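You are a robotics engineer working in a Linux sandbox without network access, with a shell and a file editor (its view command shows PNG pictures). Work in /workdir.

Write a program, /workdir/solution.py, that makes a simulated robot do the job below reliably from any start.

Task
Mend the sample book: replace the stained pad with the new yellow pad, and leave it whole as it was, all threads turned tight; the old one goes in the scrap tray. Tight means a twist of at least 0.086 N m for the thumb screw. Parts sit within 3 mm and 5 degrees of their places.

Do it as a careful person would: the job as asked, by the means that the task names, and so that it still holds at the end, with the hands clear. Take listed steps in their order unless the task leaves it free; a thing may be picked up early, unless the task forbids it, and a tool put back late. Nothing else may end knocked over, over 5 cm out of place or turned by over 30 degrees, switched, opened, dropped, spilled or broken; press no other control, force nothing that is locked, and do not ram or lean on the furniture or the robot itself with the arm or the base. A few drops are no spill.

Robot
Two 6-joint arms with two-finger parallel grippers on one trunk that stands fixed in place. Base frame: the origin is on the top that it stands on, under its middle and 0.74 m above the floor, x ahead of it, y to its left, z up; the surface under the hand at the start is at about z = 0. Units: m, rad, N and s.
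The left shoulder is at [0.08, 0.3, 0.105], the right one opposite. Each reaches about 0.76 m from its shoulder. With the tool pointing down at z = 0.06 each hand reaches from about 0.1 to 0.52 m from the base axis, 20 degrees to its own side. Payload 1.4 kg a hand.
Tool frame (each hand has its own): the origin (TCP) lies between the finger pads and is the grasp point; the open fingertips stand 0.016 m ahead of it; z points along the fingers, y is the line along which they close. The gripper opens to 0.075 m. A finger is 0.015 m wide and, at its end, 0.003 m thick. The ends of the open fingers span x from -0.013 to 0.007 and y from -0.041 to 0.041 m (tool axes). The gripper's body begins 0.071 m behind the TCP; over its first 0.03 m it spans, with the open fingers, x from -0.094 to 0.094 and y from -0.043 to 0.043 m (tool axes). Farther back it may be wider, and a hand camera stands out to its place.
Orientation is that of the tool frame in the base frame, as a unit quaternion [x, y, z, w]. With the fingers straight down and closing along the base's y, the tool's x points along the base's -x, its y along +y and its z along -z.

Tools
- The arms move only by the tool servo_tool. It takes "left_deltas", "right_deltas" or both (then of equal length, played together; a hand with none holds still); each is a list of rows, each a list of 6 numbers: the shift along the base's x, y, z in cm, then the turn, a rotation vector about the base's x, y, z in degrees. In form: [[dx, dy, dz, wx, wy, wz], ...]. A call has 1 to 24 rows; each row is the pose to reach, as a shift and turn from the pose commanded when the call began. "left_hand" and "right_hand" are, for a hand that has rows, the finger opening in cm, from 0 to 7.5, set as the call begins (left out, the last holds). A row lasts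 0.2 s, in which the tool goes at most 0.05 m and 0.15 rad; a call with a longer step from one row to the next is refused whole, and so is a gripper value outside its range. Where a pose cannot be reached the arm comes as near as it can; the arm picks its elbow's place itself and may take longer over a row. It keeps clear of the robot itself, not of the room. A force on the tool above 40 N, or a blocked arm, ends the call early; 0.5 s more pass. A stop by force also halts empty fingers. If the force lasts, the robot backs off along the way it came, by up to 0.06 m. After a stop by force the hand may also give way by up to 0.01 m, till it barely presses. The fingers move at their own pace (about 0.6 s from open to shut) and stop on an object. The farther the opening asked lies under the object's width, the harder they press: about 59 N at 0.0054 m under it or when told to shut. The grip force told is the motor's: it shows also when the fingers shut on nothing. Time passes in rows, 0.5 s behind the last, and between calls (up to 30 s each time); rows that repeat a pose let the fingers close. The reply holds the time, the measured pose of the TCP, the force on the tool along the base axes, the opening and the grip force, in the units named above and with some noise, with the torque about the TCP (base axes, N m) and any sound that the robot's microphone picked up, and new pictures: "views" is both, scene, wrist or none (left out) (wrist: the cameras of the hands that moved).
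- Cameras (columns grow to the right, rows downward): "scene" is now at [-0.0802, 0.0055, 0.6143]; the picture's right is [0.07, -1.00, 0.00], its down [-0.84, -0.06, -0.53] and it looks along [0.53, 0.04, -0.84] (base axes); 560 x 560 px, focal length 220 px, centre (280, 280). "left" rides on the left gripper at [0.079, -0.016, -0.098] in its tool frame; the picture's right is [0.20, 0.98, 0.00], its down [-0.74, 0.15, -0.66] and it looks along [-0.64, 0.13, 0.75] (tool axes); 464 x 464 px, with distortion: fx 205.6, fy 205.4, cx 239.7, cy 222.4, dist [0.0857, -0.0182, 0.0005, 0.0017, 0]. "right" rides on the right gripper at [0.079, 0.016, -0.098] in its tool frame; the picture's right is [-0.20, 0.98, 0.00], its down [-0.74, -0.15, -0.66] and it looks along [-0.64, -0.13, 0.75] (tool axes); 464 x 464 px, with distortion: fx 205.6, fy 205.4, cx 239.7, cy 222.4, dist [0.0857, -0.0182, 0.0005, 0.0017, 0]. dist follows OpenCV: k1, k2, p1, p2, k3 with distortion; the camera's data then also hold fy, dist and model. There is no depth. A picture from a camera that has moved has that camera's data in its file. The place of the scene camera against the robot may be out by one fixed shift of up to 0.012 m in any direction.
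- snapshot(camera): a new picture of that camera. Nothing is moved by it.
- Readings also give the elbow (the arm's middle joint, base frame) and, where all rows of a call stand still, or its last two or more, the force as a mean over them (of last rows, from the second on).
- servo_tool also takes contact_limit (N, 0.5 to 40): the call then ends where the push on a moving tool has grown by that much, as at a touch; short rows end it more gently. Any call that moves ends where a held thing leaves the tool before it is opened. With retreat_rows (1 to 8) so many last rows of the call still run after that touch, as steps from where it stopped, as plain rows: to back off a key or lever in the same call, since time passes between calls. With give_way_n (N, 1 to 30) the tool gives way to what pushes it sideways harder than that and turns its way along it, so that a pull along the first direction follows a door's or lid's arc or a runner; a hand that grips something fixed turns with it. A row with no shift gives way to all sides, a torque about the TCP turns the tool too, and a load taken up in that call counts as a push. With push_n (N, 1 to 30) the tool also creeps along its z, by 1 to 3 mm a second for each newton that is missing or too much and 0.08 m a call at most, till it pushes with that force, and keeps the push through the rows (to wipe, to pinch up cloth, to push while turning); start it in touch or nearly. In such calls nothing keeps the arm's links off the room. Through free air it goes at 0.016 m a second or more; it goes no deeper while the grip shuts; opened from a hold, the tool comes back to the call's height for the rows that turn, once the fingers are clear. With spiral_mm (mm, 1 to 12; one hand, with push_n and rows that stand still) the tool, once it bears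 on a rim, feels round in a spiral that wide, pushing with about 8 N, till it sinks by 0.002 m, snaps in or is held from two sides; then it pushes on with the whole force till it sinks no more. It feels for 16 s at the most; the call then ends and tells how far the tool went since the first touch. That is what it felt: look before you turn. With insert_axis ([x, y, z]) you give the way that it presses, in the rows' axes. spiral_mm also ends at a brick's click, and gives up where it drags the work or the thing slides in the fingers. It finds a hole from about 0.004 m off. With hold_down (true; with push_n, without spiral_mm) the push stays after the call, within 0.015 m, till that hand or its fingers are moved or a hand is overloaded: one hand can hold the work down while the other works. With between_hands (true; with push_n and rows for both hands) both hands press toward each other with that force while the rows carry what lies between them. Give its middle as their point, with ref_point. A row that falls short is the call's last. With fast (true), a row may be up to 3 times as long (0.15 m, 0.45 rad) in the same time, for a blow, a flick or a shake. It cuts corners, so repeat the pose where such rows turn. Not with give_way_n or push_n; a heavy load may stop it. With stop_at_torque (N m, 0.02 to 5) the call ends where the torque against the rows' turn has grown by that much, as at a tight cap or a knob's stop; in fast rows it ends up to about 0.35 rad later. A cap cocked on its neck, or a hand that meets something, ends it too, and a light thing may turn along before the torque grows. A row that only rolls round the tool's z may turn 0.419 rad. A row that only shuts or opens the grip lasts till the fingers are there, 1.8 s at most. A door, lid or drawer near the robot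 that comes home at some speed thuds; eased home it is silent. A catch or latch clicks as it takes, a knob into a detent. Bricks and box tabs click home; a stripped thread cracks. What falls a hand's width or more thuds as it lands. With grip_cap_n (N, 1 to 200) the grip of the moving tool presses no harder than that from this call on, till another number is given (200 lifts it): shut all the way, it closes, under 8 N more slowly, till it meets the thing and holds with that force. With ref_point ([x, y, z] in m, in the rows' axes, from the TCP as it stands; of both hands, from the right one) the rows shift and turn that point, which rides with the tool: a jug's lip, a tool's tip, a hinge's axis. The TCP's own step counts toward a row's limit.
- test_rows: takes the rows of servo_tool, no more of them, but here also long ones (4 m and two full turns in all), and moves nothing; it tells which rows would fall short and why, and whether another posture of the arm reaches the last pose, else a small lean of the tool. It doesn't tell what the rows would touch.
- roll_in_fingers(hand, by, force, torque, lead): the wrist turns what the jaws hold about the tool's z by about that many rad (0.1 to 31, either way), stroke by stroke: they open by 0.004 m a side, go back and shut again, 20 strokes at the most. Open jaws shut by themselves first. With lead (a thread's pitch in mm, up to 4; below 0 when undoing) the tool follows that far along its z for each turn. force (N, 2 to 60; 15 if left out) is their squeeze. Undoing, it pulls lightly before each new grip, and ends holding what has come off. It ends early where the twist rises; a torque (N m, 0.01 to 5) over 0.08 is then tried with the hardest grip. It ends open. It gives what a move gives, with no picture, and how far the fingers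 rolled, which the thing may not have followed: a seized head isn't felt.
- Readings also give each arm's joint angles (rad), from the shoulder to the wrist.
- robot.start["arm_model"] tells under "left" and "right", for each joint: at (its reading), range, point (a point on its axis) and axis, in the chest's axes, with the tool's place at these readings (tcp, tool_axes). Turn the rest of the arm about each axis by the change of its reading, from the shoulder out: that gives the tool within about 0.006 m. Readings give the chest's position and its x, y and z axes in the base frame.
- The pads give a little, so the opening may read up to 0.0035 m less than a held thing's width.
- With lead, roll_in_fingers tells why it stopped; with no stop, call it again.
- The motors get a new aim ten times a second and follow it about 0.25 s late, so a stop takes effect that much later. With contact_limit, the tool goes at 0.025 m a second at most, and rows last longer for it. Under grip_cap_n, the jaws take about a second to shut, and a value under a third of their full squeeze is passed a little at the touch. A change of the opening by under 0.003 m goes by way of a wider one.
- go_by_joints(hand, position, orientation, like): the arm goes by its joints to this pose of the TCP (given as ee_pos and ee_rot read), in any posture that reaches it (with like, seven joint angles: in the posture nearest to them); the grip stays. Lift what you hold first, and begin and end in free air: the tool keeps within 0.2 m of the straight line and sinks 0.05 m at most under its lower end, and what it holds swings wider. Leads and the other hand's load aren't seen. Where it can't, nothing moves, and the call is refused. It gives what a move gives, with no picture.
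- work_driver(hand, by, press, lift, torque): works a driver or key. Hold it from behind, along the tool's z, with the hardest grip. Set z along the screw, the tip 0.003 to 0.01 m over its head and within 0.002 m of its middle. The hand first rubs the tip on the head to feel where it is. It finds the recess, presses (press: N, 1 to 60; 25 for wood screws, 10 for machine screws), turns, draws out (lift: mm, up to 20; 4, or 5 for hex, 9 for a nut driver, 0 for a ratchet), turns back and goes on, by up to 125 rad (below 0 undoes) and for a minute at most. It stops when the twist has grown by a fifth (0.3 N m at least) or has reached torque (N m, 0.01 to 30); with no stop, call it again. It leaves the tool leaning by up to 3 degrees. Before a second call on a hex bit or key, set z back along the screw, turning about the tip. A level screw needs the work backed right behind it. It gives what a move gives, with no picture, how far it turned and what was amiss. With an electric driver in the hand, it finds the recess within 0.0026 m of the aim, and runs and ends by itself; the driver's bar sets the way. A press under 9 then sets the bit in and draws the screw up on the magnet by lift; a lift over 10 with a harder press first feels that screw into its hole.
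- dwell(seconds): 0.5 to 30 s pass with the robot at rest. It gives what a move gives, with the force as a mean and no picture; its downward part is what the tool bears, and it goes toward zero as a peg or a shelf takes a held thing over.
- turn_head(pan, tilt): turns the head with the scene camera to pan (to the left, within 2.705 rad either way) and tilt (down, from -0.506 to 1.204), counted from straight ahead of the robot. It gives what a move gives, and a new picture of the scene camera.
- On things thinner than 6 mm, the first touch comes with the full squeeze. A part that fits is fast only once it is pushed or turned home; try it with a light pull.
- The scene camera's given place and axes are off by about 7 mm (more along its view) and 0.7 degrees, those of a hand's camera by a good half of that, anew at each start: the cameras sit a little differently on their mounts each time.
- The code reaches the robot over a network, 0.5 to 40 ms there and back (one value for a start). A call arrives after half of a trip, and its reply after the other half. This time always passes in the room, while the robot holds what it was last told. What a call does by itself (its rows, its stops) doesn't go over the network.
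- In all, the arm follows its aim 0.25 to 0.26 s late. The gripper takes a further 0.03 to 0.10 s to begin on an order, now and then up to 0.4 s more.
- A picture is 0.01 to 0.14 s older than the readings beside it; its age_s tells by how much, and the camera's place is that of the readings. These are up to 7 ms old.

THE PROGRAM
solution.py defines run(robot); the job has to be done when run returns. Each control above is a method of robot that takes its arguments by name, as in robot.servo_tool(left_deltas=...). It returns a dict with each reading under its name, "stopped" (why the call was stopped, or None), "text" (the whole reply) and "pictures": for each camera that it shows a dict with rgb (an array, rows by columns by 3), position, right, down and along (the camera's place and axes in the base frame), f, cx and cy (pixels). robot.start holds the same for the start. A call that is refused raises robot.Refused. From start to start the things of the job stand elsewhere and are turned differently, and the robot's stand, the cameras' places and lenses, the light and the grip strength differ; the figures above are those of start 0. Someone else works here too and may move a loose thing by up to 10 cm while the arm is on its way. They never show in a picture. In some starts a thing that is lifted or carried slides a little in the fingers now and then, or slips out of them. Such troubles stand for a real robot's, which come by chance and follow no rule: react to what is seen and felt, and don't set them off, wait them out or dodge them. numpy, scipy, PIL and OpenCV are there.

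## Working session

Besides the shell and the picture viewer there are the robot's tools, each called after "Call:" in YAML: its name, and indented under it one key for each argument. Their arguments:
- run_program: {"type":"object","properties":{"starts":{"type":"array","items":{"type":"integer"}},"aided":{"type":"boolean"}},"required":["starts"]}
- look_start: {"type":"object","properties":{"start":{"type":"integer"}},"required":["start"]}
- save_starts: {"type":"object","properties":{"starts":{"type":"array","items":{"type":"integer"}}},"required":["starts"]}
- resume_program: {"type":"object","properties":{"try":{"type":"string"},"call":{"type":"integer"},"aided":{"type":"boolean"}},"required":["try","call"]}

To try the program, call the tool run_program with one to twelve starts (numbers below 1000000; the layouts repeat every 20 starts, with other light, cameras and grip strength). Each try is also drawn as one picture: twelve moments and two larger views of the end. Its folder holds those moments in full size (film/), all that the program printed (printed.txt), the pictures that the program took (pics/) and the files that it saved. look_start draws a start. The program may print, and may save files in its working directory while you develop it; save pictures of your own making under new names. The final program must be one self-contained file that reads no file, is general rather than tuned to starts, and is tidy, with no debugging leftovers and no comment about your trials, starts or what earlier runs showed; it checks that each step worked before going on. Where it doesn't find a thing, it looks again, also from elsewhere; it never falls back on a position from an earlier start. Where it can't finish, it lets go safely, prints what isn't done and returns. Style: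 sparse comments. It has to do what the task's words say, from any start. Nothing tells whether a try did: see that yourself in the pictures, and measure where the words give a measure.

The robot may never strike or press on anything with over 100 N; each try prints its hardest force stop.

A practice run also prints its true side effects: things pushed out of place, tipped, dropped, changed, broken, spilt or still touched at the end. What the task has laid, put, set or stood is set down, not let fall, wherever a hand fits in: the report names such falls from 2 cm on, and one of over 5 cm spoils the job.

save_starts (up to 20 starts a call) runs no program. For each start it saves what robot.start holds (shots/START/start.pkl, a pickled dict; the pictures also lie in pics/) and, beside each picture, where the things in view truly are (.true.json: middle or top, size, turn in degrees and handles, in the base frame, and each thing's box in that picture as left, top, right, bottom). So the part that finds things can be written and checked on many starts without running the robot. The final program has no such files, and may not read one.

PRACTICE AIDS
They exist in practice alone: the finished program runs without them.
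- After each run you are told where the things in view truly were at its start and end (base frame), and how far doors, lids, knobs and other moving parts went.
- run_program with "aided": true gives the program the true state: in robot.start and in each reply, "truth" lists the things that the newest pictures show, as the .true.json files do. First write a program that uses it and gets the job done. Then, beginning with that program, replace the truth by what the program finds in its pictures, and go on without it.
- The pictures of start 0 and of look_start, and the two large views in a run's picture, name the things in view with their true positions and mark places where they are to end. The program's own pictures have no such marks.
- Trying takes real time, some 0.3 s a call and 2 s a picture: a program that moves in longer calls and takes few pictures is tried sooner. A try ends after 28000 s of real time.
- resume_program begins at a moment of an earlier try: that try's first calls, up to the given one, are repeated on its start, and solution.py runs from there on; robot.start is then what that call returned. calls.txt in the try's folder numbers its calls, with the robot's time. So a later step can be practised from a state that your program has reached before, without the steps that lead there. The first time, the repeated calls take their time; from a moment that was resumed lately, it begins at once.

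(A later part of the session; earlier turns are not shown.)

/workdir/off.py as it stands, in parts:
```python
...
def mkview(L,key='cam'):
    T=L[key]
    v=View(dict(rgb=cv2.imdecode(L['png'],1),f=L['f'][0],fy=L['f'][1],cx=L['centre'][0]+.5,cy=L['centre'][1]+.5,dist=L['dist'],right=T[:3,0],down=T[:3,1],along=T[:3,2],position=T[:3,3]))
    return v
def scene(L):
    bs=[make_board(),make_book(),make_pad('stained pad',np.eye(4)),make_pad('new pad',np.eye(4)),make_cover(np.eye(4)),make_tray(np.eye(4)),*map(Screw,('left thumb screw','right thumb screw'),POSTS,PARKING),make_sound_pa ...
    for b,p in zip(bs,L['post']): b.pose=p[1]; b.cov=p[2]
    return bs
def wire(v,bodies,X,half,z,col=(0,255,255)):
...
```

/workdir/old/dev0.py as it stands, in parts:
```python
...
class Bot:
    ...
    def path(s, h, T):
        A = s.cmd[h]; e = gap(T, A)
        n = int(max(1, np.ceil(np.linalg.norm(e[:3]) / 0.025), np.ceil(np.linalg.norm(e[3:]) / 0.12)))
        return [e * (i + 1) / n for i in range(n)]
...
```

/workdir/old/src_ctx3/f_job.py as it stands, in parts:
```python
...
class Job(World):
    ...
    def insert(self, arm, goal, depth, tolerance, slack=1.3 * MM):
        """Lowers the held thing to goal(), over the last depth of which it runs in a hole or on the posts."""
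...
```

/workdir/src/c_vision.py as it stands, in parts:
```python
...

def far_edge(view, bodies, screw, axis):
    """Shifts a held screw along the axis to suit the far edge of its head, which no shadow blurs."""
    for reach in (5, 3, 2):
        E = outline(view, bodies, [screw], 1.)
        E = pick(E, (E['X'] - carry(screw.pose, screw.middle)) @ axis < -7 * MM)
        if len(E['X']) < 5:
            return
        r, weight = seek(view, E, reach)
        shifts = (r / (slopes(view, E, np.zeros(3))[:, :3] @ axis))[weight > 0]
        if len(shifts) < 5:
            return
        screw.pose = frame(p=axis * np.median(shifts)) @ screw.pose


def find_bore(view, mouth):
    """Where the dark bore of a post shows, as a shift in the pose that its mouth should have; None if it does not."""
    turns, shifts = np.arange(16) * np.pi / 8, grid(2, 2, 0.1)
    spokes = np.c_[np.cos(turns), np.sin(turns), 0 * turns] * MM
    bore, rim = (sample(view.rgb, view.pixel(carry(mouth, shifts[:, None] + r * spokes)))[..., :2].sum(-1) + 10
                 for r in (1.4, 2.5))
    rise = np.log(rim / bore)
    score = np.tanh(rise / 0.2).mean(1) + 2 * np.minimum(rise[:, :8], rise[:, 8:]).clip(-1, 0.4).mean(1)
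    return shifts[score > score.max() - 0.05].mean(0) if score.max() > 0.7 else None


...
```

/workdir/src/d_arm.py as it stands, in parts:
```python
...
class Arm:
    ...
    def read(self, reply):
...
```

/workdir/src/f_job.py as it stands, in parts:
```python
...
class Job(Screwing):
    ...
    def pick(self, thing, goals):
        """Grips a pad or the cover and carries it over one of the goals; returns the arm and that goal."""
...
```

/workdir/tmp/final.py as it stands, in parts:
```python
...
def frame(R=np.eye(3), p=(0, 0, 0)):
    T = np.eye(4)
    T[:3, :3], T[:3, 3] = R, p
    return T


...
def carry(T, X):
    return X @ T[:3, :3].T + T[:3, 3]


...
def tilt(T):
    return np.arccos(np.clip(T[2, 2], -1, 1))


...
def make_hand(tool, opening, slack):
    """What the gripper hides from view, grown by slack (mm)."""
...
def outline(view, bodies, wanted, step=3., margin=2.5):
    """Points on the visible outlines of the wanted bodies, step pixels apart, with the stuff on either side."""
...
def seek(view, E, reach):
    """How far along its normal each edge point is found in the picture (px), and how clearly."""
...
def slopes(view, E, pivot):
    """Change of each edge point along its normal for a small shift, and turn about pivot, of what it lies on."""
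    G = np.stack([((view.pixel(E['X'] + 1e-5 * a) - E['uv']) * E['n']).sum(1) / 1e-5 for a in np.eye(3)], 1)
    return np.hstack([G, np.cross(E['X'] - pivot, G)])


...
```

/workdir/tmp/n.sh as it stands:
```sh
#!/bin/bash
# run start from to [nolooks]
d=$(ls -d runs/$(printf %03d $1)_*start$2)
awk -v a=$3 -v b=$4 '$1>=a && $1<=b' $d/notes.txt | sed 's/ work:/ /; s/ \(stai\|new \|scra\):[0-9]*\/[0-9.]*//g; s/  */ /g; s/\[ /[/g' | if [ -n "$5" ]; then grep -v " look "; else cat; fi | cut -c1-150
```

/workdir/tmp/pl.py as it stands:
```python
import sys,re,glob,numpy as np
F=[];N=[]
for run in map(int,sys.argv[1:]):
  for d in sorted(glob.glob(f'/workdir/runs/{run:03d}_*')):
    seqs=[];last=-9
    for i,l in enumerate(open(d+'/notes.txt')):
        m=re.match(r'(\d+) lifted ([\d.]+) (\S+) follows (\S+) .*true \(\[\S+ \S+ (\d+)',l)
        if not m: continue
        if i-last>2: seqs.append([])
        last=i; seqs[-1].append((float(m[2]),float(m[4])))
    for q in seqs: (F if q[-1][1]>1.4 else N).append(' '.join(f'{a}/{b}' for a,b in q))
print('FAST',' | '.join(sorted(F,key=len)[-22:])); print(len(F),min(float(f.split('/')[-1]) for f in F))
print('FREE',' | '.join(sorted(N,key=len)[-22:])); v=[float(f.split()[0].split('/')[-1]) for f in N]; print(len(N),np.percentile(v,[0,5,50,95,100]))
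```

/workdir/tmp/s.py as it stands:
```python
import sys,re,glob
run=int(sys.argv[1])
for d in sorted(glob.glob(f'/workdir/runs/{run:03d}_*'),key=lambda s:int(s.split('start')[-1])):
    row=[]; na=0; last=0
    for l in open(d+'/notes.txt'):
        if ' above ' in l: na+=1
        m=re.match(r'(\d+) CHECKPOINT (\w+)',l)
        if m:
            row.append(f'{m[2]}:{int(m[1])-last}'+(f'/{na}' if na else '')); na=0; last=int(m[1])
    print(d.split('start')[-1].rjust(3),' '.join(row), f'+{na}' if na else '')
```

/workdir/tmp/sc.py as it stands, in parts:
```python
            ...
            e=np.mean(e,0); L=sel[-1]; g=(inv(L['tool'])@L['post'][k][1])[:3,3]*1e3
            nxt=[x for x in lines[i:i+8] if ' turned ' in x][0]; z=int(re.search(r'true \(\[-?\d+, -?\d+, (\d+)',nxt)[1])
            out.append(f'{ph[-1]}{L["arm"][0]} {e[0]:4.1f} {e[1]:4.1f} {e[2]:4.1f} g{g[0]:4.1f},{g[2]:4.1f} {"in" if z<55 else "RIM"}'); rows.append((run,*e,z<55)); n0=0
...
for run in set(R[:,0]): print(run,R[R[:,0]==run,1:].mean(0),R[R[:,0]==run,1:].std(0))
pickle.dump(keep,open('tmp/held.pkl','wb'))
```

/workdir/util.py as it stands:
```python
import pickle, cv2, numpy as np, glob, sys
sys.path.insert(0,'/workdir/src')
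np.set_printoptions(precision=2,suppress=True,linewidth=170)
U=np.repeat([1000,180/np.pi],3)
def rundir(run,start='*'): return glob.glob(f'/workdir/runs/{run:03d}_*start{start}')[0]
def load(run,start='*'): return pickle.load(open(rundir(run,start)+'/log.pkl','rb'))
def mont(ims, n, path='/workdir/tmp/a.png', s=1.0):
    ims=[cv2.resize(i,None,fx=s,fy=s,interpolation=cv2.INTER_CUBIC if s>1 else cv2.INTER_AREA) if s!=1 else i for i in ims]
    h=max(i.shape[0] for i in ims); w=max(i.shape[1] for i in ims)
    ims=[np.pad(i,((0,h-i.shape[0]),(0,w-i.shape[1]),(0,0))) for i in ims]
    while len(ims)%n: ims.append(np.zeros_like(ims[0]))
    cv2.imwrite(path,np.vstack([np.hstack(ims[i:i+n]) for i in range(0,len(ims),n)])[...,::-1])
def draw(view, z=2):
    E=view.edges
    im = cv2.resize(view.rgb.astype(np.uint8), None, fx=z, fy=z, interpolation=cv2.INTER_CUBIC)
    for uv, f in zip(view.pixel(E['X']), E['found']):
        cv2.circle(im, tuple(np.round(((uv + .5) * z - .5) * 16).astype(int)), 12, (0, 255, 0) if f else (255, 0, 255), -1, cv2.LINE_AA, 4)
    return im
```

```bash
cd /workdir; sed -i "s/nxt=\[x for x in lines\[i:i+8\] if ' turned ' in x\]\[0\]; z=/nxt=([x for x in lines[i:i+8] if ' turned ' in x]+['true ([0, 0, 99'])[0]; z=/" tmp/sc.py; python tmp/sc.py 26 27; python tmp/s.py 27; python tmp/pl.py 26 27; sed -n 395,436p src/f_job.py
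```

```text
26 0 ll -0.6 -0.8  0.5 g-1.9,20.3 in | rl -0.6  0.0  0.0 g 0.4,21.1 in
26 2 ll -0.5 -0.6  0.6 g 0.4,18.6 in | rr  0.1  0.1 -0.1 g-1.1,22.1 in
26 4 ll  2.3 -0.5  0.1 g 0.4,20.7 in | rl  0.1 -0.1  0.4 g-0.2,21.7 in
26 6 ll -0.7 -0.4  0.3 g-1.9,21.3 in | rl  0.3 -0.4  0.4 g 0.2,22.6 in
26 7 ll -0.8 -0.5  0.5 g-1.3,21.7 in | rl  0.4 -0.1 -0.0 g-0.8,20.7 in
26 10 ll -0.3 -0.4  0.4 g-0.8,21.9 in | rr -0.5  0.0  0.2 g-0.9,22.3 RIM | rr -0.3 -0.1 -0.1 g-0.7,21.3 in
26 11 ll  2.0 -0.3  0.1 g 1.1,22.5 in | rl -0.0 -0.1  0.2 g-1.0,20.1 in
26 12 ll -0.2 -0.6  0.1 g-1.2,21.6 in | rr -0.7  0.2  0.0 g-1.3,21.0 in
26 14 ll -0.4 -0.5  0.0 g-3.1,20.6 in | rr -0.7 -0.0  0.6 g 0.6,20.8 in
26 15 ll  2.3 -0.0  0.2 g 0.6,20.8 RIM | rl -0.7 -0.0  0.5 g 0.2,21.5 in
26 18 ll  2.0 -0.1  0.0 g 0.8,21.0 RIM | rl -0.1  0.5  0.4 g-1.0,21.4 in
26 19 ll -0.7 -0.0  0.9 g-3.4,21.7 in | rl  1.0 -0.3 -0.3 g 0.5,22.0 in
27 10 ll  2.2 -0.3  0.3 g 0.7,20.7 RIM | ll -0.1 -0.2 -0.3 g-0.7,21.6 in | rr -0.2  0.0  0.1 g 0.0,21.9 in
27 19 ll -0.6 -0.5  0.2 g-3.3,21.5 in | rl -0.2 -0.4  0.3 g 0.9,21.4 in
27 20 ll -0.6 -0.6  0.2 g-2.4,21.2 in | rl -0.1 -0.4  0.3 g 0.6,20.0 in
27 21 ll  0.4 -0.2  0.5 g-3.3,21.8 in | rr -0.4 -0.2  0.3 g-0.1,22.2 in
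27 23 ll -0.4 -0.1  0.4 g-2.3,21.8 in | rr -1.0 -0.2  0.0 g-0.3,20.5 in
27 25 ll -0.6 -0.4 -0.1 g-2.5,20.9 in | rl -0.3 -0.1 -0.3 g-1.3,21.4 in
27 27 ll -0.3 -0.0  0.1 g-2.1,21.3 in | rl -0.0 -0.0  0.5 g-0.0,21.0 in
27 28 ll  2.2 -0.2 -0.2 g 0.5,21.9 RIM | ll  2.4 -0.2 -0.1 g 1.1,20.8 RIM | rl -1.5 -0.2  1.2 g-1.1,22.4 in
27 33 ll -0.9 -0.5  1.2 g-2.1,23.0 in | rr -0.3  0.2  0.2 g-0.2,21.5 in
27 35 ll  2.2 -0.4  0.4 g 0.3,22.4 RIM | ll -0.2 -0.3 -0.1 g-0.7,21.8 in | rl -0.6 -0.1  0.4 g-0.1,21.6 in
27 36 ll -0.3 -0.6  0.1 g-0.2,20.9 in | rr -0.1 -0.1 -0.0 g 0.8,21.5 in
27 37 ll -0.4 -0.4  0.1 g-2.2,21.4 in | rl -1.0 -0.5  0.1 g 0.1,21.0 in
26.0 [ 0.11 -0.2   0.23  0.88] [0.99 0.29 0.27 0.32]
27.0 [-0.03 -0.25  0.21  0.85] [1.01 0.19 0.35 0.36]
 10 board:0 begunr:8 begun:9 parkedl:100/1 parkedr:109/1 cover:36 old:46 overn:22 stacked:39/1 overc:25 covered:16/1 overl:24 inl:38/1 overl:87/1 inl:55/1 tightl:81 overr:27 inr:22/1 tightr:78 
 19 board:0 begunr:8 begun:10 parkedl:96/1 parkedr:109/1 cover:32 old:36 overn:21 stacked:36/1 overc:25 covered:17/1 overl:28 inl:30/1 tightl:78 overr:22 inr:43/1 tightr:84 
 20 board:0 begunr:8 begun:10 parkedl:117/1 parkedr:114/1 cover:59 old:53 overn:23 stacked:28/1 overc:23 covered:14/1 overl:20 inl:25/1 tightl:84 overr:22 inr:42/1 tightr:88 
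 21 board:0 begunr:8 begun:10 parkedl:119/1 parkedr:111/1 cover:34 old:43 overn:22 stacked:20/1 overc:22 covered:16/1 overl:39 inl:26/1 tightl:84 overr:48 inr:30/1 tightr:84 
 23 board:0 begunr:8 begun:9 parkedl:115/1 parkedr:124/1 cover:41 old:48 overn:22 stacked:58/2 overc:22 covered:15/1 overl:25 inl:49/1 tightl:83 overr:31 inr:22/1 tightr:92 
 25 board:0 begunr:9 begun:10 parkedl:94/1 parkedr:263/1 cover:35 old:43 overn:22 stacked:15/1 overc:25 covered:18/1 overl:23 inl:22/1 tightl:76 overr:194/1 inr:33/1 tightr:74 
 27 board:0 begunr:9 begun:10 parkedl:97/1 parkedr:103/1 cover:31 old:39 overn:22 stacked:19/1 overc:22 covered:12/1 overl:25 inl:29/1 tightl:76 overr:21 inr:39/1 tightr:75 
 28 board:0 begunr:8 begun:10 parkedl:118/1 parkedr:112/1 cover:28 old:41 overn:49 stacked:27/1 overc:50 covered:23/1 overl:22 inl:20/1 overl:308/1 inl:20/1 tightl:92 overr:41 inr:31/1 tightr:89 
 33 board:0 begunr:8 begun:9 parkedl:100/1 parkedr:108/1 cover:33 old:45 overn:22 stacked:18/1 overc:23 covered:27/1 overl:31 inl:20/1 tightl:84 overr:25 inr:22/1 tightr:74 
 35 board:0 begunr:8 begun:10 parkedl:110/1 parkedr:104/1 cover:34 old:47 overn:20 stacked:21/1 overc:23 covered:23/1 overl:20 inl:28/1 overl:186/1 inl:24/1 tightl:80 overr:28 inr:26/1 tightr:83 
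 36 board:0 begunr:8 begun:9 parkedl:123/1 parkedr:105/1 cover:31 old:47 overn:22 stacked:93/4 overc:25 covered:16/1 overl:31 inl:37/1 tightl:81 overr:26 inr:34/1 tightr:86 
 37 board:0 begunr:8 begun:10 parkedl:108/1 parkedr:100/1 cover:31 old:49 overn:23 stacked:30/1 overc:22 covered:29/1 overl:35 inl:21/1 tightl:79 overr:21 inr:27/1 tightr:85 
FAST 3.3/2.0 | 3.9/3.2 | 4.3/4.0 | 4.9/1.5 | 2.3/2.1 | 3.6/3.0 | 4.0/3.2 | 2.9/1.9 | 3.0/2.3 | 4.2/3.9 | 3.4/2.9 | 3.3/3.3 | 3.1/2.3 | 4.7/3.9 | 2.4/1.8 | 3.3/2.6 | 3.2/2.6 | 2.1/1.1 3.4/2.5 | 1.1/1.0 3.9/3.8 | 2.1/1.2 3.3/2.6 | 2.3/1.3 4.9/4.4 | 1.5/0.6 2.9/2.1
48 1.5
FREE 4.9/-0.3 | 3.7/-0.2 | 4.6/-0.4 | 4.8/-0.3 | 4.4/-0.6 | 3.4/-0.1 | 5.0/-0.3 | 4.4/-0.2 | 4.6/-0.3 | 4.2/-0.5 | 4.6/-0.5 | 4.0/-0.2 | 4.5/-0.3 | 3.6/-0.0 | 5.2/0.6 6.9/0.2 | 3.2/0.8 4.5/0.4 | 3.6/0.8 5.8/0.1 | 3.4/1.0 4.8/0.8 7.5/1.1 | 3.6/0.9 6.6/1.1 8.4/1.0 | 4.8/0.8 6.9/0.9 9.1/0.8 | 4.3/0.7 5.6/0.7 7.5/0.6 | 3.4/0.8 5.5/0.8 11.3/0.2
59 [-1.  -0.7 -0.2  0.8  1. ]
        screw.lost = True
        arm.rise(20 * MM)

    def pick_up(self, screw):
        """Grips a screw that lies about, as nearly from the top of its head as can be, and returns the arm."""
        room, axis, middle = relief(self.known(screw)), screw.pose[:3, 2], carry(screw.pose, screw.middle)
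        hands, options = {opening: hand_points(screw.width, opening) for opening in (0.04, 0.034, 0.029)}, []
        for yaw, lean in product(np.arctan2(axis[1], axis[0]) + np.arange(24) * 15 * DEG, range(-32, 39, 4)):
            R = pointing(yaw, lean * DEG)
            _, skew, along = np.abs(axis @ R) * [1, 1, np.sign(-axis @ R[:, 2])]
            for arm, up, opening in product(self.arms, range(7), hands):
                cost = np.arccos(along.clip(-1, 1)) / DEG + 3 * up + (0.04 - opening) / MM + 100 * skew
                cost += 200 * (skew > 0.3) + 3 * (arm is not (self.left if middle[1] > 0 else self.right))
                if skew < 0.3 or (lean == 0 and opening > 0.03):
                    options.append((cost, arm, frame(R, middle + UP * up * MM - R @ [-1.5 * MM, 0, 11 * MM]), opening))
        best = cheapest(options, lambda arm, tool, opening: room(tool, hands[opening]).min() > 0.5 * MM
                        and arm.reaches(tool, raised(tool, 25 * MM)))
        if not best:
            self.lose(screw, 'lies where the fingers cannot get at it')
        arm, tool, opening = best
        offset = tool[:3, 3] - middle

        def grip():
            return frame(tool[:3, :3], carry(screw.pose, screw.middle) + offset)

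        self.travel(self.use(arm), raised(tool, 25 * MM), opening=opening)
        self.look(arm, {screw: SHIFTED})
        arm.glide(raised(grip(), 2 * MM), 0.005)
        self.close_on(arm, screw, grip, (0.7, 0.7, 0.8, 2, 2, 3))
        self.look(arm)
        self.hold(arm, screw)
        self.debug(f'picked up, slant {np.arctan2(-arm.grip[0, 2], -arm.grip[2, 2]) / DEG:.0f} skew {arm.grip[1, 2]:.2f}', screw, np.eye(4))
        arm.rise(20 * MM)
        return arm

    def take_out(self, screw):
        """Brings the screw a step nearer to standing in the block, and tells whether it stands there."""
        def parked():
            return not screw.lost and not screw.holder and within(screw.pose, screw.hole, (4, 4, 1, 1, 1, 180))

        self.locate(screw)
        self.mind_book()
```

```bash
cd /workdir; cat off.py | head -80; cat tmp/v.py
```

```text
"""offline tools on recorded looks"""
import sys; sys.path.insert(0,'/workdir')
from util import *
from f_job import *
def looks(run,start): return [L for f in sorted(glob.glob(rundir(run,start)+'/looks*.pkl')) for L in pickle.load(open(f,'rb'))]
def mkview(L,key='cam'):
    T=L[key]
    v=View(dict(rgb=cv2.imdecode(L['png'],1),f=L['f'][0],fy=L['f'][1],cx=L['centre'][0]+.5,cy=L['centre'][1]+.5,dist=L['dist'],right=T[:3,0],down=T[:3,1],along=T[:3,2],position=T[:3,3]))
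    return v
def scene(L):
    bs=[make_board(),make_book(),make_pad('stained pad',np.eye(4)),make_pad('new pad',np.eye(4)),make_cover(np.eye(4)),make_tray(np.eye(4)),*map(Screw,('left thumb screw','right thumb screw'),POSTS,PARKING),make_sound_pads()]
    for b,p in zip(bs,L['post']): b.pose=p[1]; b.cov=p[2]
    return bs
def wire(v,bodies,X,half,z,col=(0,255,255)):
    c=v.pixel(np.array(X)*MM); x0,y0=(c-half).astype(int)
    im=cv2.warpAffine(v.rgb,np.array([[1/z,0,x0+.5/z-.5],[0,1/z,y0+.5/z-.5]]),(2*half*z,2*half*z),flags=cv2.INTER_CUBIC|cv2.WARP_INVERSE_MAP).clip(0,255).astype(np.uint8)
    for b in bodies:
        eye=carry(inv(b.pose),v.pose[:3,3])
        for s in b.solids:
            front=(s.planes[:,:3]@eye+s.planes[:,3]>0)[s.sides].any(1)
            for e in s.ends[front]:
                n=int(np.linalg.norm(e[1]-e[0])/.0015)+2
                if n>200: continue
                P=v.pixel(carry(b.pose,np.linspace(e[0],e[1],n)))
                for p in ((P-[x0,y0]+.5)*z-.5):
                    if 0<=p[0]<im.shape[1] and 0<=p[1]<im.shape[0]: cv2.circle(im,tuple(np.round(p*16).astype(int)),12,col,-1,cv2.LINE_AA,4)
    return im
def refit(L,stages=NEAR):
    """repeats a look from its result, with the recorded covariances"""
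    v=mkview(L); bs=scene(L); hand=make_hand(v.pose@inv(L['mount']),L['opening'],1.2)
    held=[b for b in bs if b.name==L['held']]
    fit(v,L['cov']+1e-10*np.eye(6),bs+[hand],bs,[hand]+held,0,stages)
    return v,bs,hand
def picfile(run,start,n):
    """the picture that call n took"""
    fs=sorted((f for f in glob.glob(rundir(run,start)+'/pics/*.png') if not f.split('/')[-1].startswith('000')),key=lambda f:int(f.split('/')[-1].split('_')[0]))
    calls=[c[0] for c in load(run,start) if c[1] in ('snapshot','turn_head')]
    return fs[calls.index(n)]
import json
def picview(run,start,n):
    f=picfile(run,start,n); j=json.load(open(f[:-4]+'.json')); j['rgb']=cv2.imread(f)[...,::-1].copy(); return View(j)
import sys; sys.path.insert(0,'/workdir')
from off import *
ims=[]; cache={}
for a in sys.argv[1:]:
    run,start,n=map(int,a.split(':'))
    if (run,start) not in cache: cache[run,start]=looks(run,start)
    L=min(cache[run,start],key=lambda L:abs(L['n']-n)); v=mkview(L); bs=scene(L)
    X=L['tool'][:3,3]*1000-[0,0,18]
    b=[b for b in bs if b.name==L['held']] or [min(bs[6:8],key=lambda b:np.linalg.norm(b.pose[:3,3]*1000-X))]
    v.rgb=255*(v.rgb/255)**0.7
    ims.append(wire(v,b,X,36,5)); print(L['n'],L['held'],(inv(L['tool'])@b[0].pose)[:3,3]*1000,L['truth'][bs.index(b[0])],b[0].pose[:3,3]*1000,L['truth'][0])
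mont(ims,4)
```

```bash
cd /workdir; cat > tmp/h.py <<'EOF'
import sys; sys.path.insert(0,'/workdir')
from off import *
keep=pickle.load(open('tmp/held.pkl','rb'))
bad=[k for k in keep if k[3][0]>1.5][:4]; good=[k for k in keep if k[3][0]<0 and k[2]==6][:4]
ims=[]
for run,s,k,e,L in bad+good:
    v=mkview(L); bs=scene(L); X=carry(bs[k].pose,bs[k].middle)*1000
    v.rgb=255*(v.rgb/255)**0.7
    a=wire(v,[bs[k]],X,34,5); b=wire(v,[],X,34,5)
    cv2.putText(a,f'{run}:{s} {e[0]:.1f}',(5,20),0,.6,(255,255,255),1)
    ims+= [a,b]
mont(ims,4)
EOF
python tmp/h.py; grep -n "def mont" -A8 util.py
```

```text
7:def mont(ims, n, path='/workdir/tmp/a.png', s=1.0):
8-    ims=[cv2.resize(i,None,fx=s,fy=s,interpolation=cv2.INTER_CUBIC if s>1 else cv2.INTER_AREA) if s!=1 else i for i in ims]
9-    h=max(i.shape[0] for i in ims); w=max(i.shape[1] for i in ims)
10-    ims=[np.pad(i,((0,h-i.shape[0]),(0,w-i.shape[1]),(0,0))) for i in ims]
11-    while len(ims)%n: ims.append(np.zeros_like(ims[0]))
12-    cv2.imwrite(path,np.vstack([np.hstack(ims[i:i+n]) for i in range(0,len(ims),n)])[...,::-1])
13-def draw(view, z=2):
14-    E=view.edges
15-    im = cv2.resize(view.rgb.astype(np.uint8), None, fx=z, fy=z, interpolation=cv2.INTER_CUBIC)
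```

View /workdir/tmp/a.png

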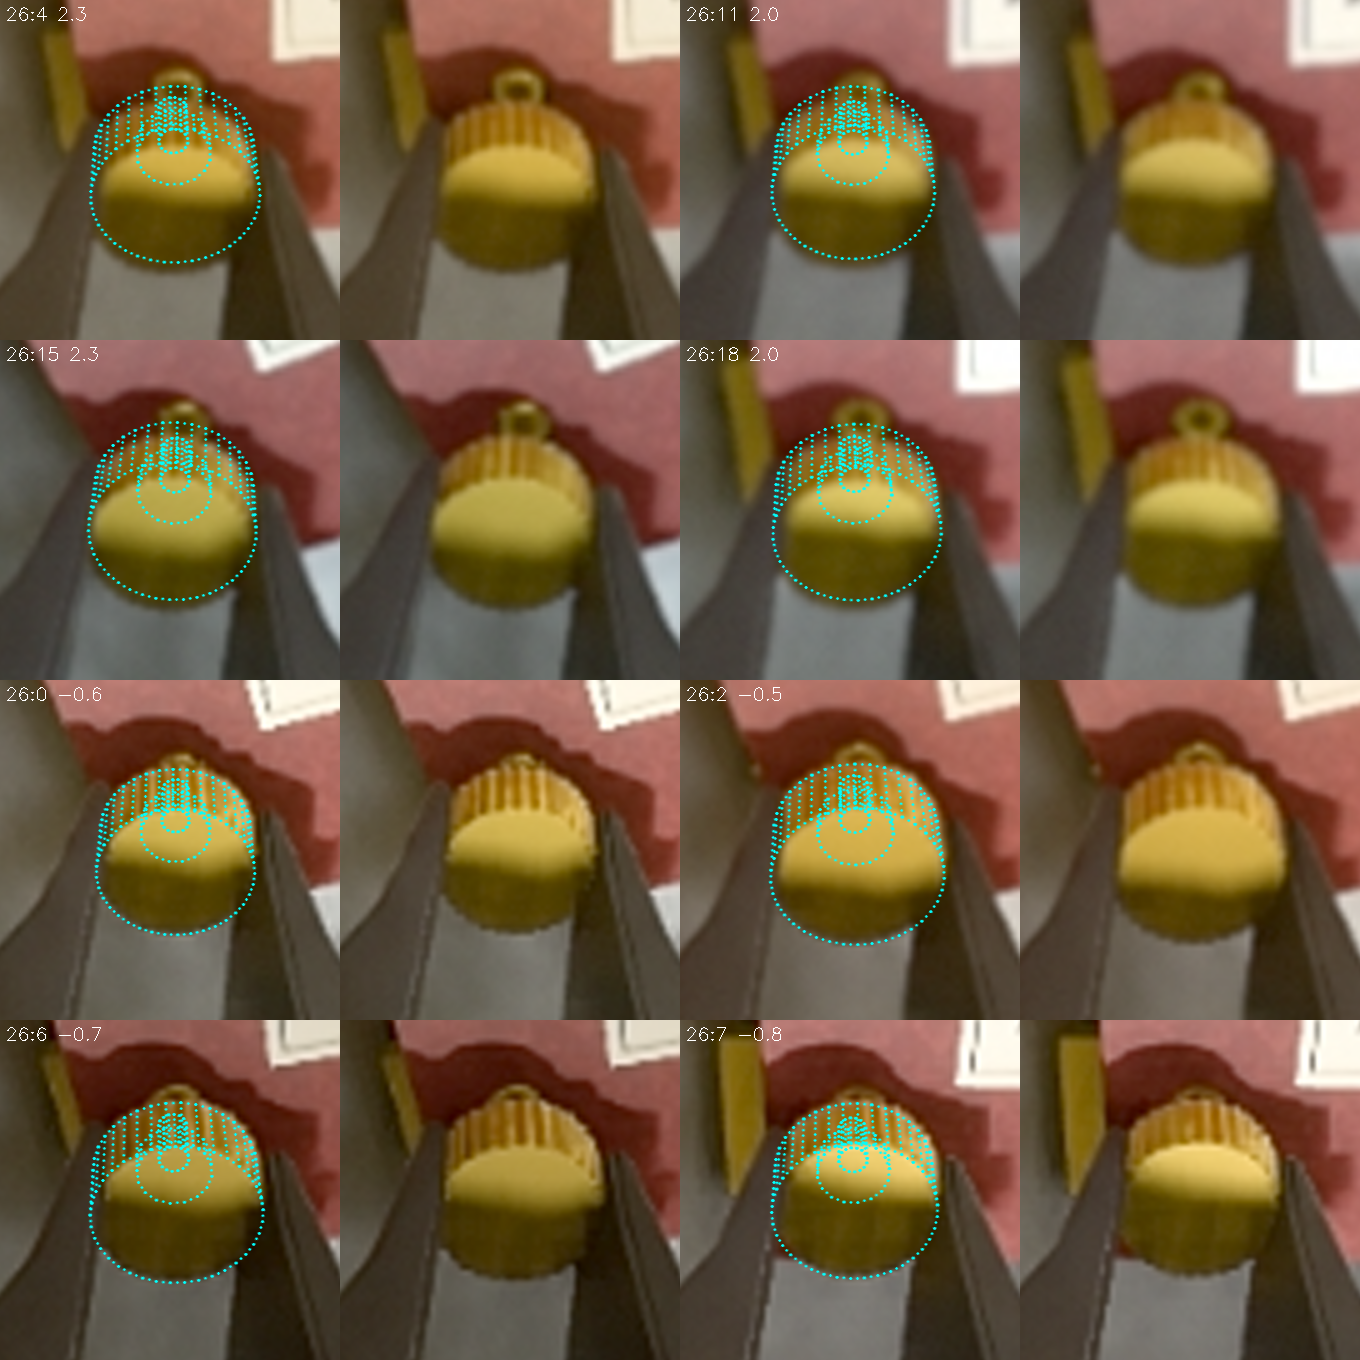

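```bash
cd /workdir; cat > tmp/h2.py <<'EOF'
import sys; sys.path.insert(0,'/workdir')
from off import *
keep=pickle.load(open('tmp/held.pkl','rb'))
bad=[k for k in keep if k[3][0]>1.5]; good=[k for k in keep if k[3][0]<0 and k[2]==6][:6]
for run,s,k,e,L in bad+good:
    v=mkview(L); bs=scene(L); screw=bs[k]; hand=make_hand(v.pose@inv(L['mount']),L['opening'],1.2)
    back=np.cross(hand.pose[:3,1],-UP); axis=back/np.linalg.norm(back)
    out=[]
    for reach in (5,3,2):
        E=outline(v,bs+[hand],[screw],1.)
        E=pick(E,(E['X']-carry(screw.pose,screw.middle))@axis<-7*MM)
        r,w=seek(v,E,reach); sh=(r/(slopes(v,E,np.zeros(3))[:,:3]@axis))[w>0]
        out.append((len(r),len(sh),round(float(np.median(sh))*1000,2) if len(sh) else None, np.unique(E['sides']).tolist()))
    print(run,s,e.round(1),out, round(L['opening']*1000,1), (inv(hand.pose)@screw.pose)[:3,3]*1000, tilt(screw.pose)/DEG, L['truth'][k])
EOF
python tmp/h2.py; tmp/n.sh 27 10 400 445
```

```text
26 4 [ 2.3 -0.5  0.1] [(13, 13, 0.0, [0, 3]), (13, 0, None, [0, 3]), (13, 0, None, [0, 3])] 20.3 [ 0.41  0.01 20.66] 0.30025678583341653 ([16, 56, 61], 155.0, 0)
26 11 [ 2.  -0.3  0.1] [(12, 12, 0.0, [0, 3]), (12, 0, None, [0, 3]), (12, 0, None, [0, 3])] 19.9 [ 1.09  0.   22.46] 0.23583821683721393 ([16, 56, 62], 153.0, 1)
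26 15 [ 2.3 -0.   0.2] [(16, 16, 0.0, [0, 3]), (16, 2, -2.38, [0, 3]), (16, 0, None, [0, 3])] 20.2 [ 0.6  -0.01 20.79] 0.3149259731243558 ([17, 57, 62], 151.0, 0)
26 18 [ 2.  -0.1  0. ] [(13, 13, 0.0, [0, 3]), (13, 2, -2.26, [0, 3]), (13, 2, -2.26, [0, 3])] 20.2 [ 0.76  0.   21.03] 0.5545069099340808 ([16, 58, 62], 155.0, 1)
27 10 [ 2.2 -0.3  0.3] [(15, 15, 0.0, [0, 3]), (15, 2, -2.19, [0, 3]), (15, 2, -2.19, [0, 3])] 20.7 [ 0.73 -0.   20.67] 0.14884564449951124 ([18, 57, 62], 148.0, 1)
27 28 [ 2.2 -0.2 -0.2] [(16, 16, 0.0, [0, 3]), (16, 2, -2.32, [0, 3]), (16, 2, -2.32, [0, 3])] 20.5 [ 0.47  0.   21.85] 0.3552809936809477 ([17, 57, 62], 152.0, 0)
27 28 [ 2.4 -0.2 -0.1] [(16, 16, 0.0, [0, 3]), (16, 3, -2.27, [0, 3]), (16, 3, -2.27, [0, 3])] 20.1 [ 1.11  0.   20.81] 0.14182341519499725 ([16, 57, 62], 70.0, 0)
27 35 [ 2.2 -0.4  0.4] [(17, 17, 0.0, [0, 3]), (17, 1, -2.37, [0, 3]), (17, 1, -2.37, [0, 3])] 20.7 [ 0.34  0.   22.43] 0.4025567909023771 ([16, 56, 62], 150.0, 0)
26 0 [-0.6 -0.8  0.5] [(15, 15, 0.0, [0, 3]), (15, 15, -0.0, [0, 3]), (15, 15, -0.0, [0, 3])] 20.4 [-1.89 -0.   20.27] 0.5059460408812476 ([16, 53, 62], 148.0, 1)
26 2 [-0.5 -0.6  0.6] [(14, 14, 0.44, [0, 3]), (14, 14, 0.0, [0, 3]), (14, 14, 0.0, [0, 3])] 20.7 [ 0.39 -0.01 18.59] 0.05720523156813947 ([17, 55, 62], 149.0, 1)
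26 6 [-0.7 -0.4  0.3] [(13, 13, 0.44, [0, 3]), (13, 13, 0.0, [0, 3]), (13, 13, 0.0, [0, 3])] 20.2 [-1.92  0.01 21.26] 0.34526338922711003 ([15, 54, 62], 153.0, 0)
26 7 [-0.8 -0.5  0.5] [(14, 14, 0.45, [0, 3]), (14, 14, 0.0, [0, 3]), (14, 14, 0.0, [0, 3])] 20.1 [-1.25  0.   21.67] 0.6325781894253396 ([16, 55, 62], 153.0, 1)
26 10 [-0.3 -0.4  0.4] [(14, 14, 0.9, [0, 3]), (14, 14, 0.0, [0, 3]), (14, 14, 0.0, [0, 3])] 20.2 [-0.76 -0.01 21.91] 0.21740151324909834 ([17, 55, 62], 149.0, 1)
26 12 [-0.2 -0.6  0.1] [(15, 15, 0.49, [0, 3]), (15, 15, 0.0, [0, 3]), (15, 15, 0.0, [0, 3])] 20.3 [-1.19 -0.   21.57] 0.15275836287664843 ([16, 55, 62], 149.0, 0)
400 look l [-0.1 2.7 64.2] jump [-0.7 -0.2 -0.3 0.1 0. -0.1] book [0.3 -0.1 0. 0.1] w0 0.88 315/0.90 book:41/0.39 cove:266/0.84 left:42/0.76 righ:31/0
402 look l [0.3 3. 64.2] jump [-0.1 -0.1 0. -0. 0. -0. ] book [0.3 -0.1 0. 0.1] w0 0.90 315/0.92 book:42/0.24 cove:264/0.86 left:42/0.79 righ:31/0.61
402 above [-0.03 0.06 6.04 0.26 -0.05 -0.01] true ([1, 0, 51], 0.0, 0)
403 pressed [-0.43 0.58 -0.57 0.95 0.54 -0.01] true ([0, 1, 45], 0.0, 1)
404 look l [0.2 3.2 58.3] jump [0.1 -0.1 0.7 -0.1 -0.1 0. ] book [0.3 -0.1 0. 0.1] w0 0.86 321/0.87 book:46/0.09 cove:264/0.91 left:43/0.74 righ:31/0.
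404 down [-0.32 0.46 0.07 0.13 0.46 0.01] true ([0, 1, 45], 0.0, 1)
410 look l [1.2 0.5 79.9] jump [0.1 -0.3 -0.7 -0. 0. 0. ] book [0.3 -0.1 0. 0.1] w0 0.93 318/0.94 cove:326/0.88 left:38/0.61 righ:28/0.57
410 stacked 0.88 [0.8 0.79 0.47 0.33 0.34 0.2 ] true ([1, 1, 45], 0.0, 0)
410 CHECKPOINT covered t=678
414 look l [1.1 1.6 92.8] jump [0.1 0.3 0.1 0. 0. 0. ] book [0.9 0.9 0.4 0.2] w0 0.93 333/0.95 book:16/0.88 cove:281/0.92 left:34/0.47 righ:26/0.42
414 book [0.95 0.95 0.35 0.29 0.27 0.23] true ([1, 0, 29], 0.0, 0)
415 look l [1.1 1.6 92.8] jump [0. 0. -0. -0. 0. 0.] book [1.2 0.6 0. 0.2] w0 0.93 335/0.95 book:17/0.76 cove:282/0.90 left:33/0.42 righ:27/0.52
417 look l [1. 1.5 92.8] jump [0.2 0.1 -0.1 -0. 0. 0. ] book [1.2 0.6 0. 0.2] w0 0.93 333/0.95 cove:298/0.91 left:35/0.43 righ:26/0.46
417 bore 55 [-0.6 -0.54 0. ] [1.21 0.64 0. 0. 0. 0.2 ] true ([1, 0, 29], 0.0, 0)
421 look l [107.7 23.4 60.8] jump [-0.5 -0.4 -0. 0. 0.1 -0. ] book [0.7 0.1 0. 0.3] w0 0.90 339/0.92 book:71/0.23 cove:162/0.88 left:32/0.44 righ:47/0
421 shows 0.44 671/900 [0. 0. 0. 0. 0. 0.] true ([109, 24, 27], 163.0, 0)
423 look l [107.8 23.6 48.4] jump [0.4 -0. 0.5 -0.1 -0.1 0. ] book [0.7 0.1 -0. 0.3] w0 0.91 331/0.93 book:73/0.27 cove:164/0.87 left:33/0.45 righ:51/
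428 look l [108.6 23.3 45.8] jump [0.2 0.2 -0.3 0. 0. 0. ] book [0.7 0.1 -0. 0.3] w0 0.91 332/0.92 book:75/0.21 cove:155/0.91 left:32/0.47 righ:52/0.4
430 look l [108. 23.7 44.6] jump [-0.3 -0.1 0.1 0. 0. -0. ] book [0.7 0.1 -0. 0.3] w0 0.92 328/0.93 book:77/0.29 cove:157/0.91 left:13/0.62 righ:52/0.
430 gripped [108.96 22.35 24. -0. 0. 0.04] true ([109, 24, 27], 163.0, 1)
434 CHECKPOINT overl t=714
436 look l [17.2 58.3 80.2] jump [0.1 -0.2 0.3 -0. -0.1 0. ] book [0.7 0.1 -0. 0.3] w0 0.96 415/0.97 cove:267/0.96 righ:50/0.76
441 look l [15.9 55.3 79.7] jump [-0.4 -0.6 -0.2 0. -0. -0.1] book [0.7 0.1 -0. 0.3] w0 0.95 419/0.96 cove:272/0.97 righ:49/0.71
444 look l [16.5 55.2 79.6] jump [-0.2 -0.2 0.1 -0. 0. -0. ] book [0.7 0.1 -0. 0.3] w0 0.96 417/0.97 cove:272/0.97 righ:50/0.78
```

```bash
cd /workdir; cp -r src old/src_ctx9; python - <<'EOF'
import re
p='src/c_vision.py'; s=open(p).read()
a=s.index('def far_edge'); b=s.index('def find_bore')
s=s[:a]+'''def far_edge(view, bodies, screw, axis):
    """Shifts a held screw along the axis to suit the far edge of its head, which no shadow blurs."""
    start, weight = screw.pose, []
    for reach in (5, 3, 3, 2):
        E = outline(view, bodies, [screw], 1.)
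        E = pick(E, (E['X'] - carry(screw.pose, screw.middle)) @ axis < -7 * MM)
        if len(E['X']) < 5:
            break
        r, weight = seek(view, E, reach)
        shifts = r / (slopes(view, E, np.zeros(3))[:, :3] @ axis)
        clear = weight > 0
        screw.pose = frame(p=axis * np.median(shifts[clear] if clear.sum() >= 5 else shifts)) @ screw.pose
    if np.count_nonzero(weight) < 5:
        screw.pose = start


'''+s[b:]
open(p,'w').write(s)
EOF
cat > tmp/h3.py <<'EOF'
import sys; sys.path.insert(0,'/workdir')
from off import *
keep=pickle.load(open('tmp/held.pkl','rb'))
for run,s,k,e,L in keep:
    v=mkview(L); bs=scene(L); screw=bs[k]; hand=make_hand(v.pose@inv(L['mount']),L['opening'],1.2)
    back=np.cross(hand.pose[:3,1],-UP); axis=back/np.linalg.norm(back); P=screw.pose
    out=[]
    for d in (-4,-3,-2,-1,0,1,2,3,4):
        screw.pose=frame(p=-axis*(e[0]+d)*MM)@P; P0=screw.pose
        far_edge(v,bs+[hand],screw,axis)
        out.append(' same' if screw.pose is P0 else '%5.1f'%(e[0]+(screw.pose[:3,3]-P[:3,3])@axis*1000))
    print(run,str(s).rjust(2),k,'%4.1f'%e[0],' '.join(out))
EOF
python tmp/h3.py
```

```text
26  0 6 -0.6  -0.6  -0.6  -0.6  -0.6  -0.6  -0.6  -0.6  -0.6  -0.6
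26  0 7 -0.6  -0.6  -0.6  -0.6  -0.6  -0.6  -0.6  -0.6  -0.6  -0.6
26  2 6 -0.5  -0.5  -0.5  -0.5  -0.5  -0.5  -0.5  -0.5  -0.5  -0.5
26  2 7  0.1   0.1   0.1   0.1   0.1   0.1   0.1   0.1   0.1   0.1
26  4 6  2.3  -0.3  -0.3  -0.3  -0.3  -0.3  -0.3  -0.3  -0.3  -0.3
26  4 7  0.1   0.1   0.1   0.1   0.1   0.1   0.1   0.1  -0.0   0.1
26  6 6 -0.7  -0.7  -0.7  -0.7  -0.7  -0.7  -0.7  -0.7  -0.7  -0.7
26  6 7  0.3   0.4   0.4   0.4   0.4   0.4   0.4   0.4   0.4   0.3
26  7 6 -0.8  -0.8  same  -0.8  -0.8  -0.8  -0.8  -0.8  -0.8  -0.8
26  7 7  0.4   0.4   0.4   0.4   0.4   0.4   0.4   0.4   0.4   0.4
26 10 6 -0.3  -0.3  -0.3  -0.3  -0.3  -0.3  -0.3  -0.3  -0.3  -0.3
26 10 7 -0.5  -0.5  -0.5  -0.6  -0.6  -0.5  -0.5  -0.6  -0.6  -0.6
26 10 7 -0.3  -0.3  -0.3  -0.3  -0.3  -0.3  -0.3  -0.2  -0.3  -0.3
26 11 6  2.0  -0.3  -0.3  -0.3  -0.3  -0.3  -0.3  -0.3  -0.3  -0.3
26 11 7 -0.0  -0.0  -0.0  -0.0  -0.0  -0.0  -0.0  -0.0  -0.0  -0.0
26 12 6 -0.2  -0.2  -0.2  -0.2  -0.2  -0.2  -0.2  -0.2  -0.2  -0.2
26 12 7 -0.7  -0.7  -1.0  -0.6  -0.7  -0.6  -0.8  -0.9  -0.7  -0.6
26 14 6 -0.4  -0.5  -0.4  -0.4  -0.5  -0.4  -0.4  -0.4  -0.4  -0.4
26 14 7 -0.7  -0.7  -0.7  -0.7  -0.8  -1.0  -0.7  -0.7  -0.7  -0.7
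26 15 6  2.3  -0.1  -0.1  -0.1  -0.1  -0.1  -0.1  -0.1  -0.1  -0.1
26 15 7 -0.7  -0.7  -0.7  -0.7  -0.7  -0.7  -0.7  -0.7  -0.7  -0.7
26 18 6  2.0  -0.3  -0.3  -0.3  -0.3  -0.3  -0.3  -0.3  -0.3  -0.3
26 18 7 -0.1  -0.1  -0.1  -0.1  -0.1  -0.1  -0.1  -0.1  -0.1  -0.1
26 19 6 -0.7  same  -0.7  -0.7  -0.7  -0.7  -0.7  -0.7  -0.7  -0.7
26 19 7  1.0   1.0   0.9   0.9   0.9   0.9   1.0   0.9   1.0   1.0
27 10 6  2.2  -0.2  -0.2  -0.2  -0.2  -0.2  -0.2  -0.2  -0.2  -0.2
27 10 6 -0.1  -0.1  -0.1  -0.1  -0.1  -0.1  -0.1  -0.1  -0.1  -0.1
27 10 7 -0.2  -0.2  -0.2  -0.2  -0.2  -0.2  -0.2  -0.2  -0.2  -0.3
27 19 6 -0.6  -0.6  -0.6  -0.6  -0.6  -0.6  -0.6  -0.6  -0.6  -0.6
27 19 7 -0.2  -0.2  -0.2  -0.2  -0.2  -0.2  -0.2  -0.2  -0.2  -0.2
27 20 6 -0.6  -0.6  -0.6  -0.6  -0.6  -0.6  -0.6  -0.6  -0.6  -0.6
27 20 7 -0.1   0.2   0.2   0.2   0.2  -0.1  -0.1   0.2  -0.1  -0.1
27 21 6  0.4   0.4   0.4   0.4   0.4   0.4   0.4   0.4   0.4   0.4
27 21 7 -0.4  -0.1  -0.6  -0.1  -0.6  -0.1  -0.4  -0.4  -0.2  -0.2
27 23 6 -0.4  -0.4  -0.4  -0.4  -0.4  -0.4  -0.4  -0.4  -0.4  -0.4
27 23 7 -1.0  -1.0  -1.0  -1.0  -1.0  -1.0  -1.0  -1.0  -1.0  -1.0
27 25 6 -0.6  -0.6  -0.6  -0.6  -0.6  -0.6  -0.6  -0.6  -0.6  -0.6
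27 25 7 -0.3  -0.3  -0.3  -0.3  -0.3  -0.3  -0.3  -0.3  -0.3  -0.3
27 27 6 -0.3  -0.3  -0.3  -0.3  -0.3  -0.3  -0.3  -0.3  -0.3  -0.3
27 27 7 -0.0  -0.1  -0.1  -0.1  -0.1  -0.1  -0.1  -0.1  -0.1  -0.1
27 28 6  2.2  -0.1  -0.1  -0.1  -0.1  -0.1  -0.1  -0.1  -0.1  -0.1
27 28 6  2.4   0.1   0.1   0.1   0.1   0.1   0.1   0.1   0.1   0.1
27 28 7 -1.5  -1.5  -1.5  -1.5  -1.5  -1.5  -1.5  -1.5  -1.5  -1.5
27 33 6 -0.9  -0.9  -0.9  -0.9  -0.9  -0.9  -0.9  -0.9  -0.9  -0.9
27 33 7 -0.3  -0.3  -0.3  -0.3  -0.3  -0.3  -0.3  -0.3  -0.3  -0.3
27 35 6  2.2  -0.4  -0.4  -0.4  -0.4  -0.4  -0.4  -0.4  -0.4  -0.4
27 35 6 -0.2  -0.2  -0.2  -0.2  -0.2  -0.2  -0.2  -0.2  -0.2  -0.2
27 35 7 -0.6  -0.6  -0.6  -0.6  -0.6  -0.6  -0.6  -0.6  -0.6  -0.6
27 36 6 -0.3  -0.3  -0.3  -0.3  -0.3  -0.3  -0.3  -0.3  -0.3  -0.3
27 36 7 -0.1  -0.1  -0.1  -0.1  -0.1  -0.1  -0.1  -0.1  -0.1  -0.1
27 37 6 -0.4  -0.4  -0.4  -0.4  -0.4  -0.4  -0.4  -0.4  -0.4  -0.4
27 37 7 -1.0  -1.0  -1.0  -1.0  -1.0  -1.0  -1.0  -1.0  -1.0  -1.0
```

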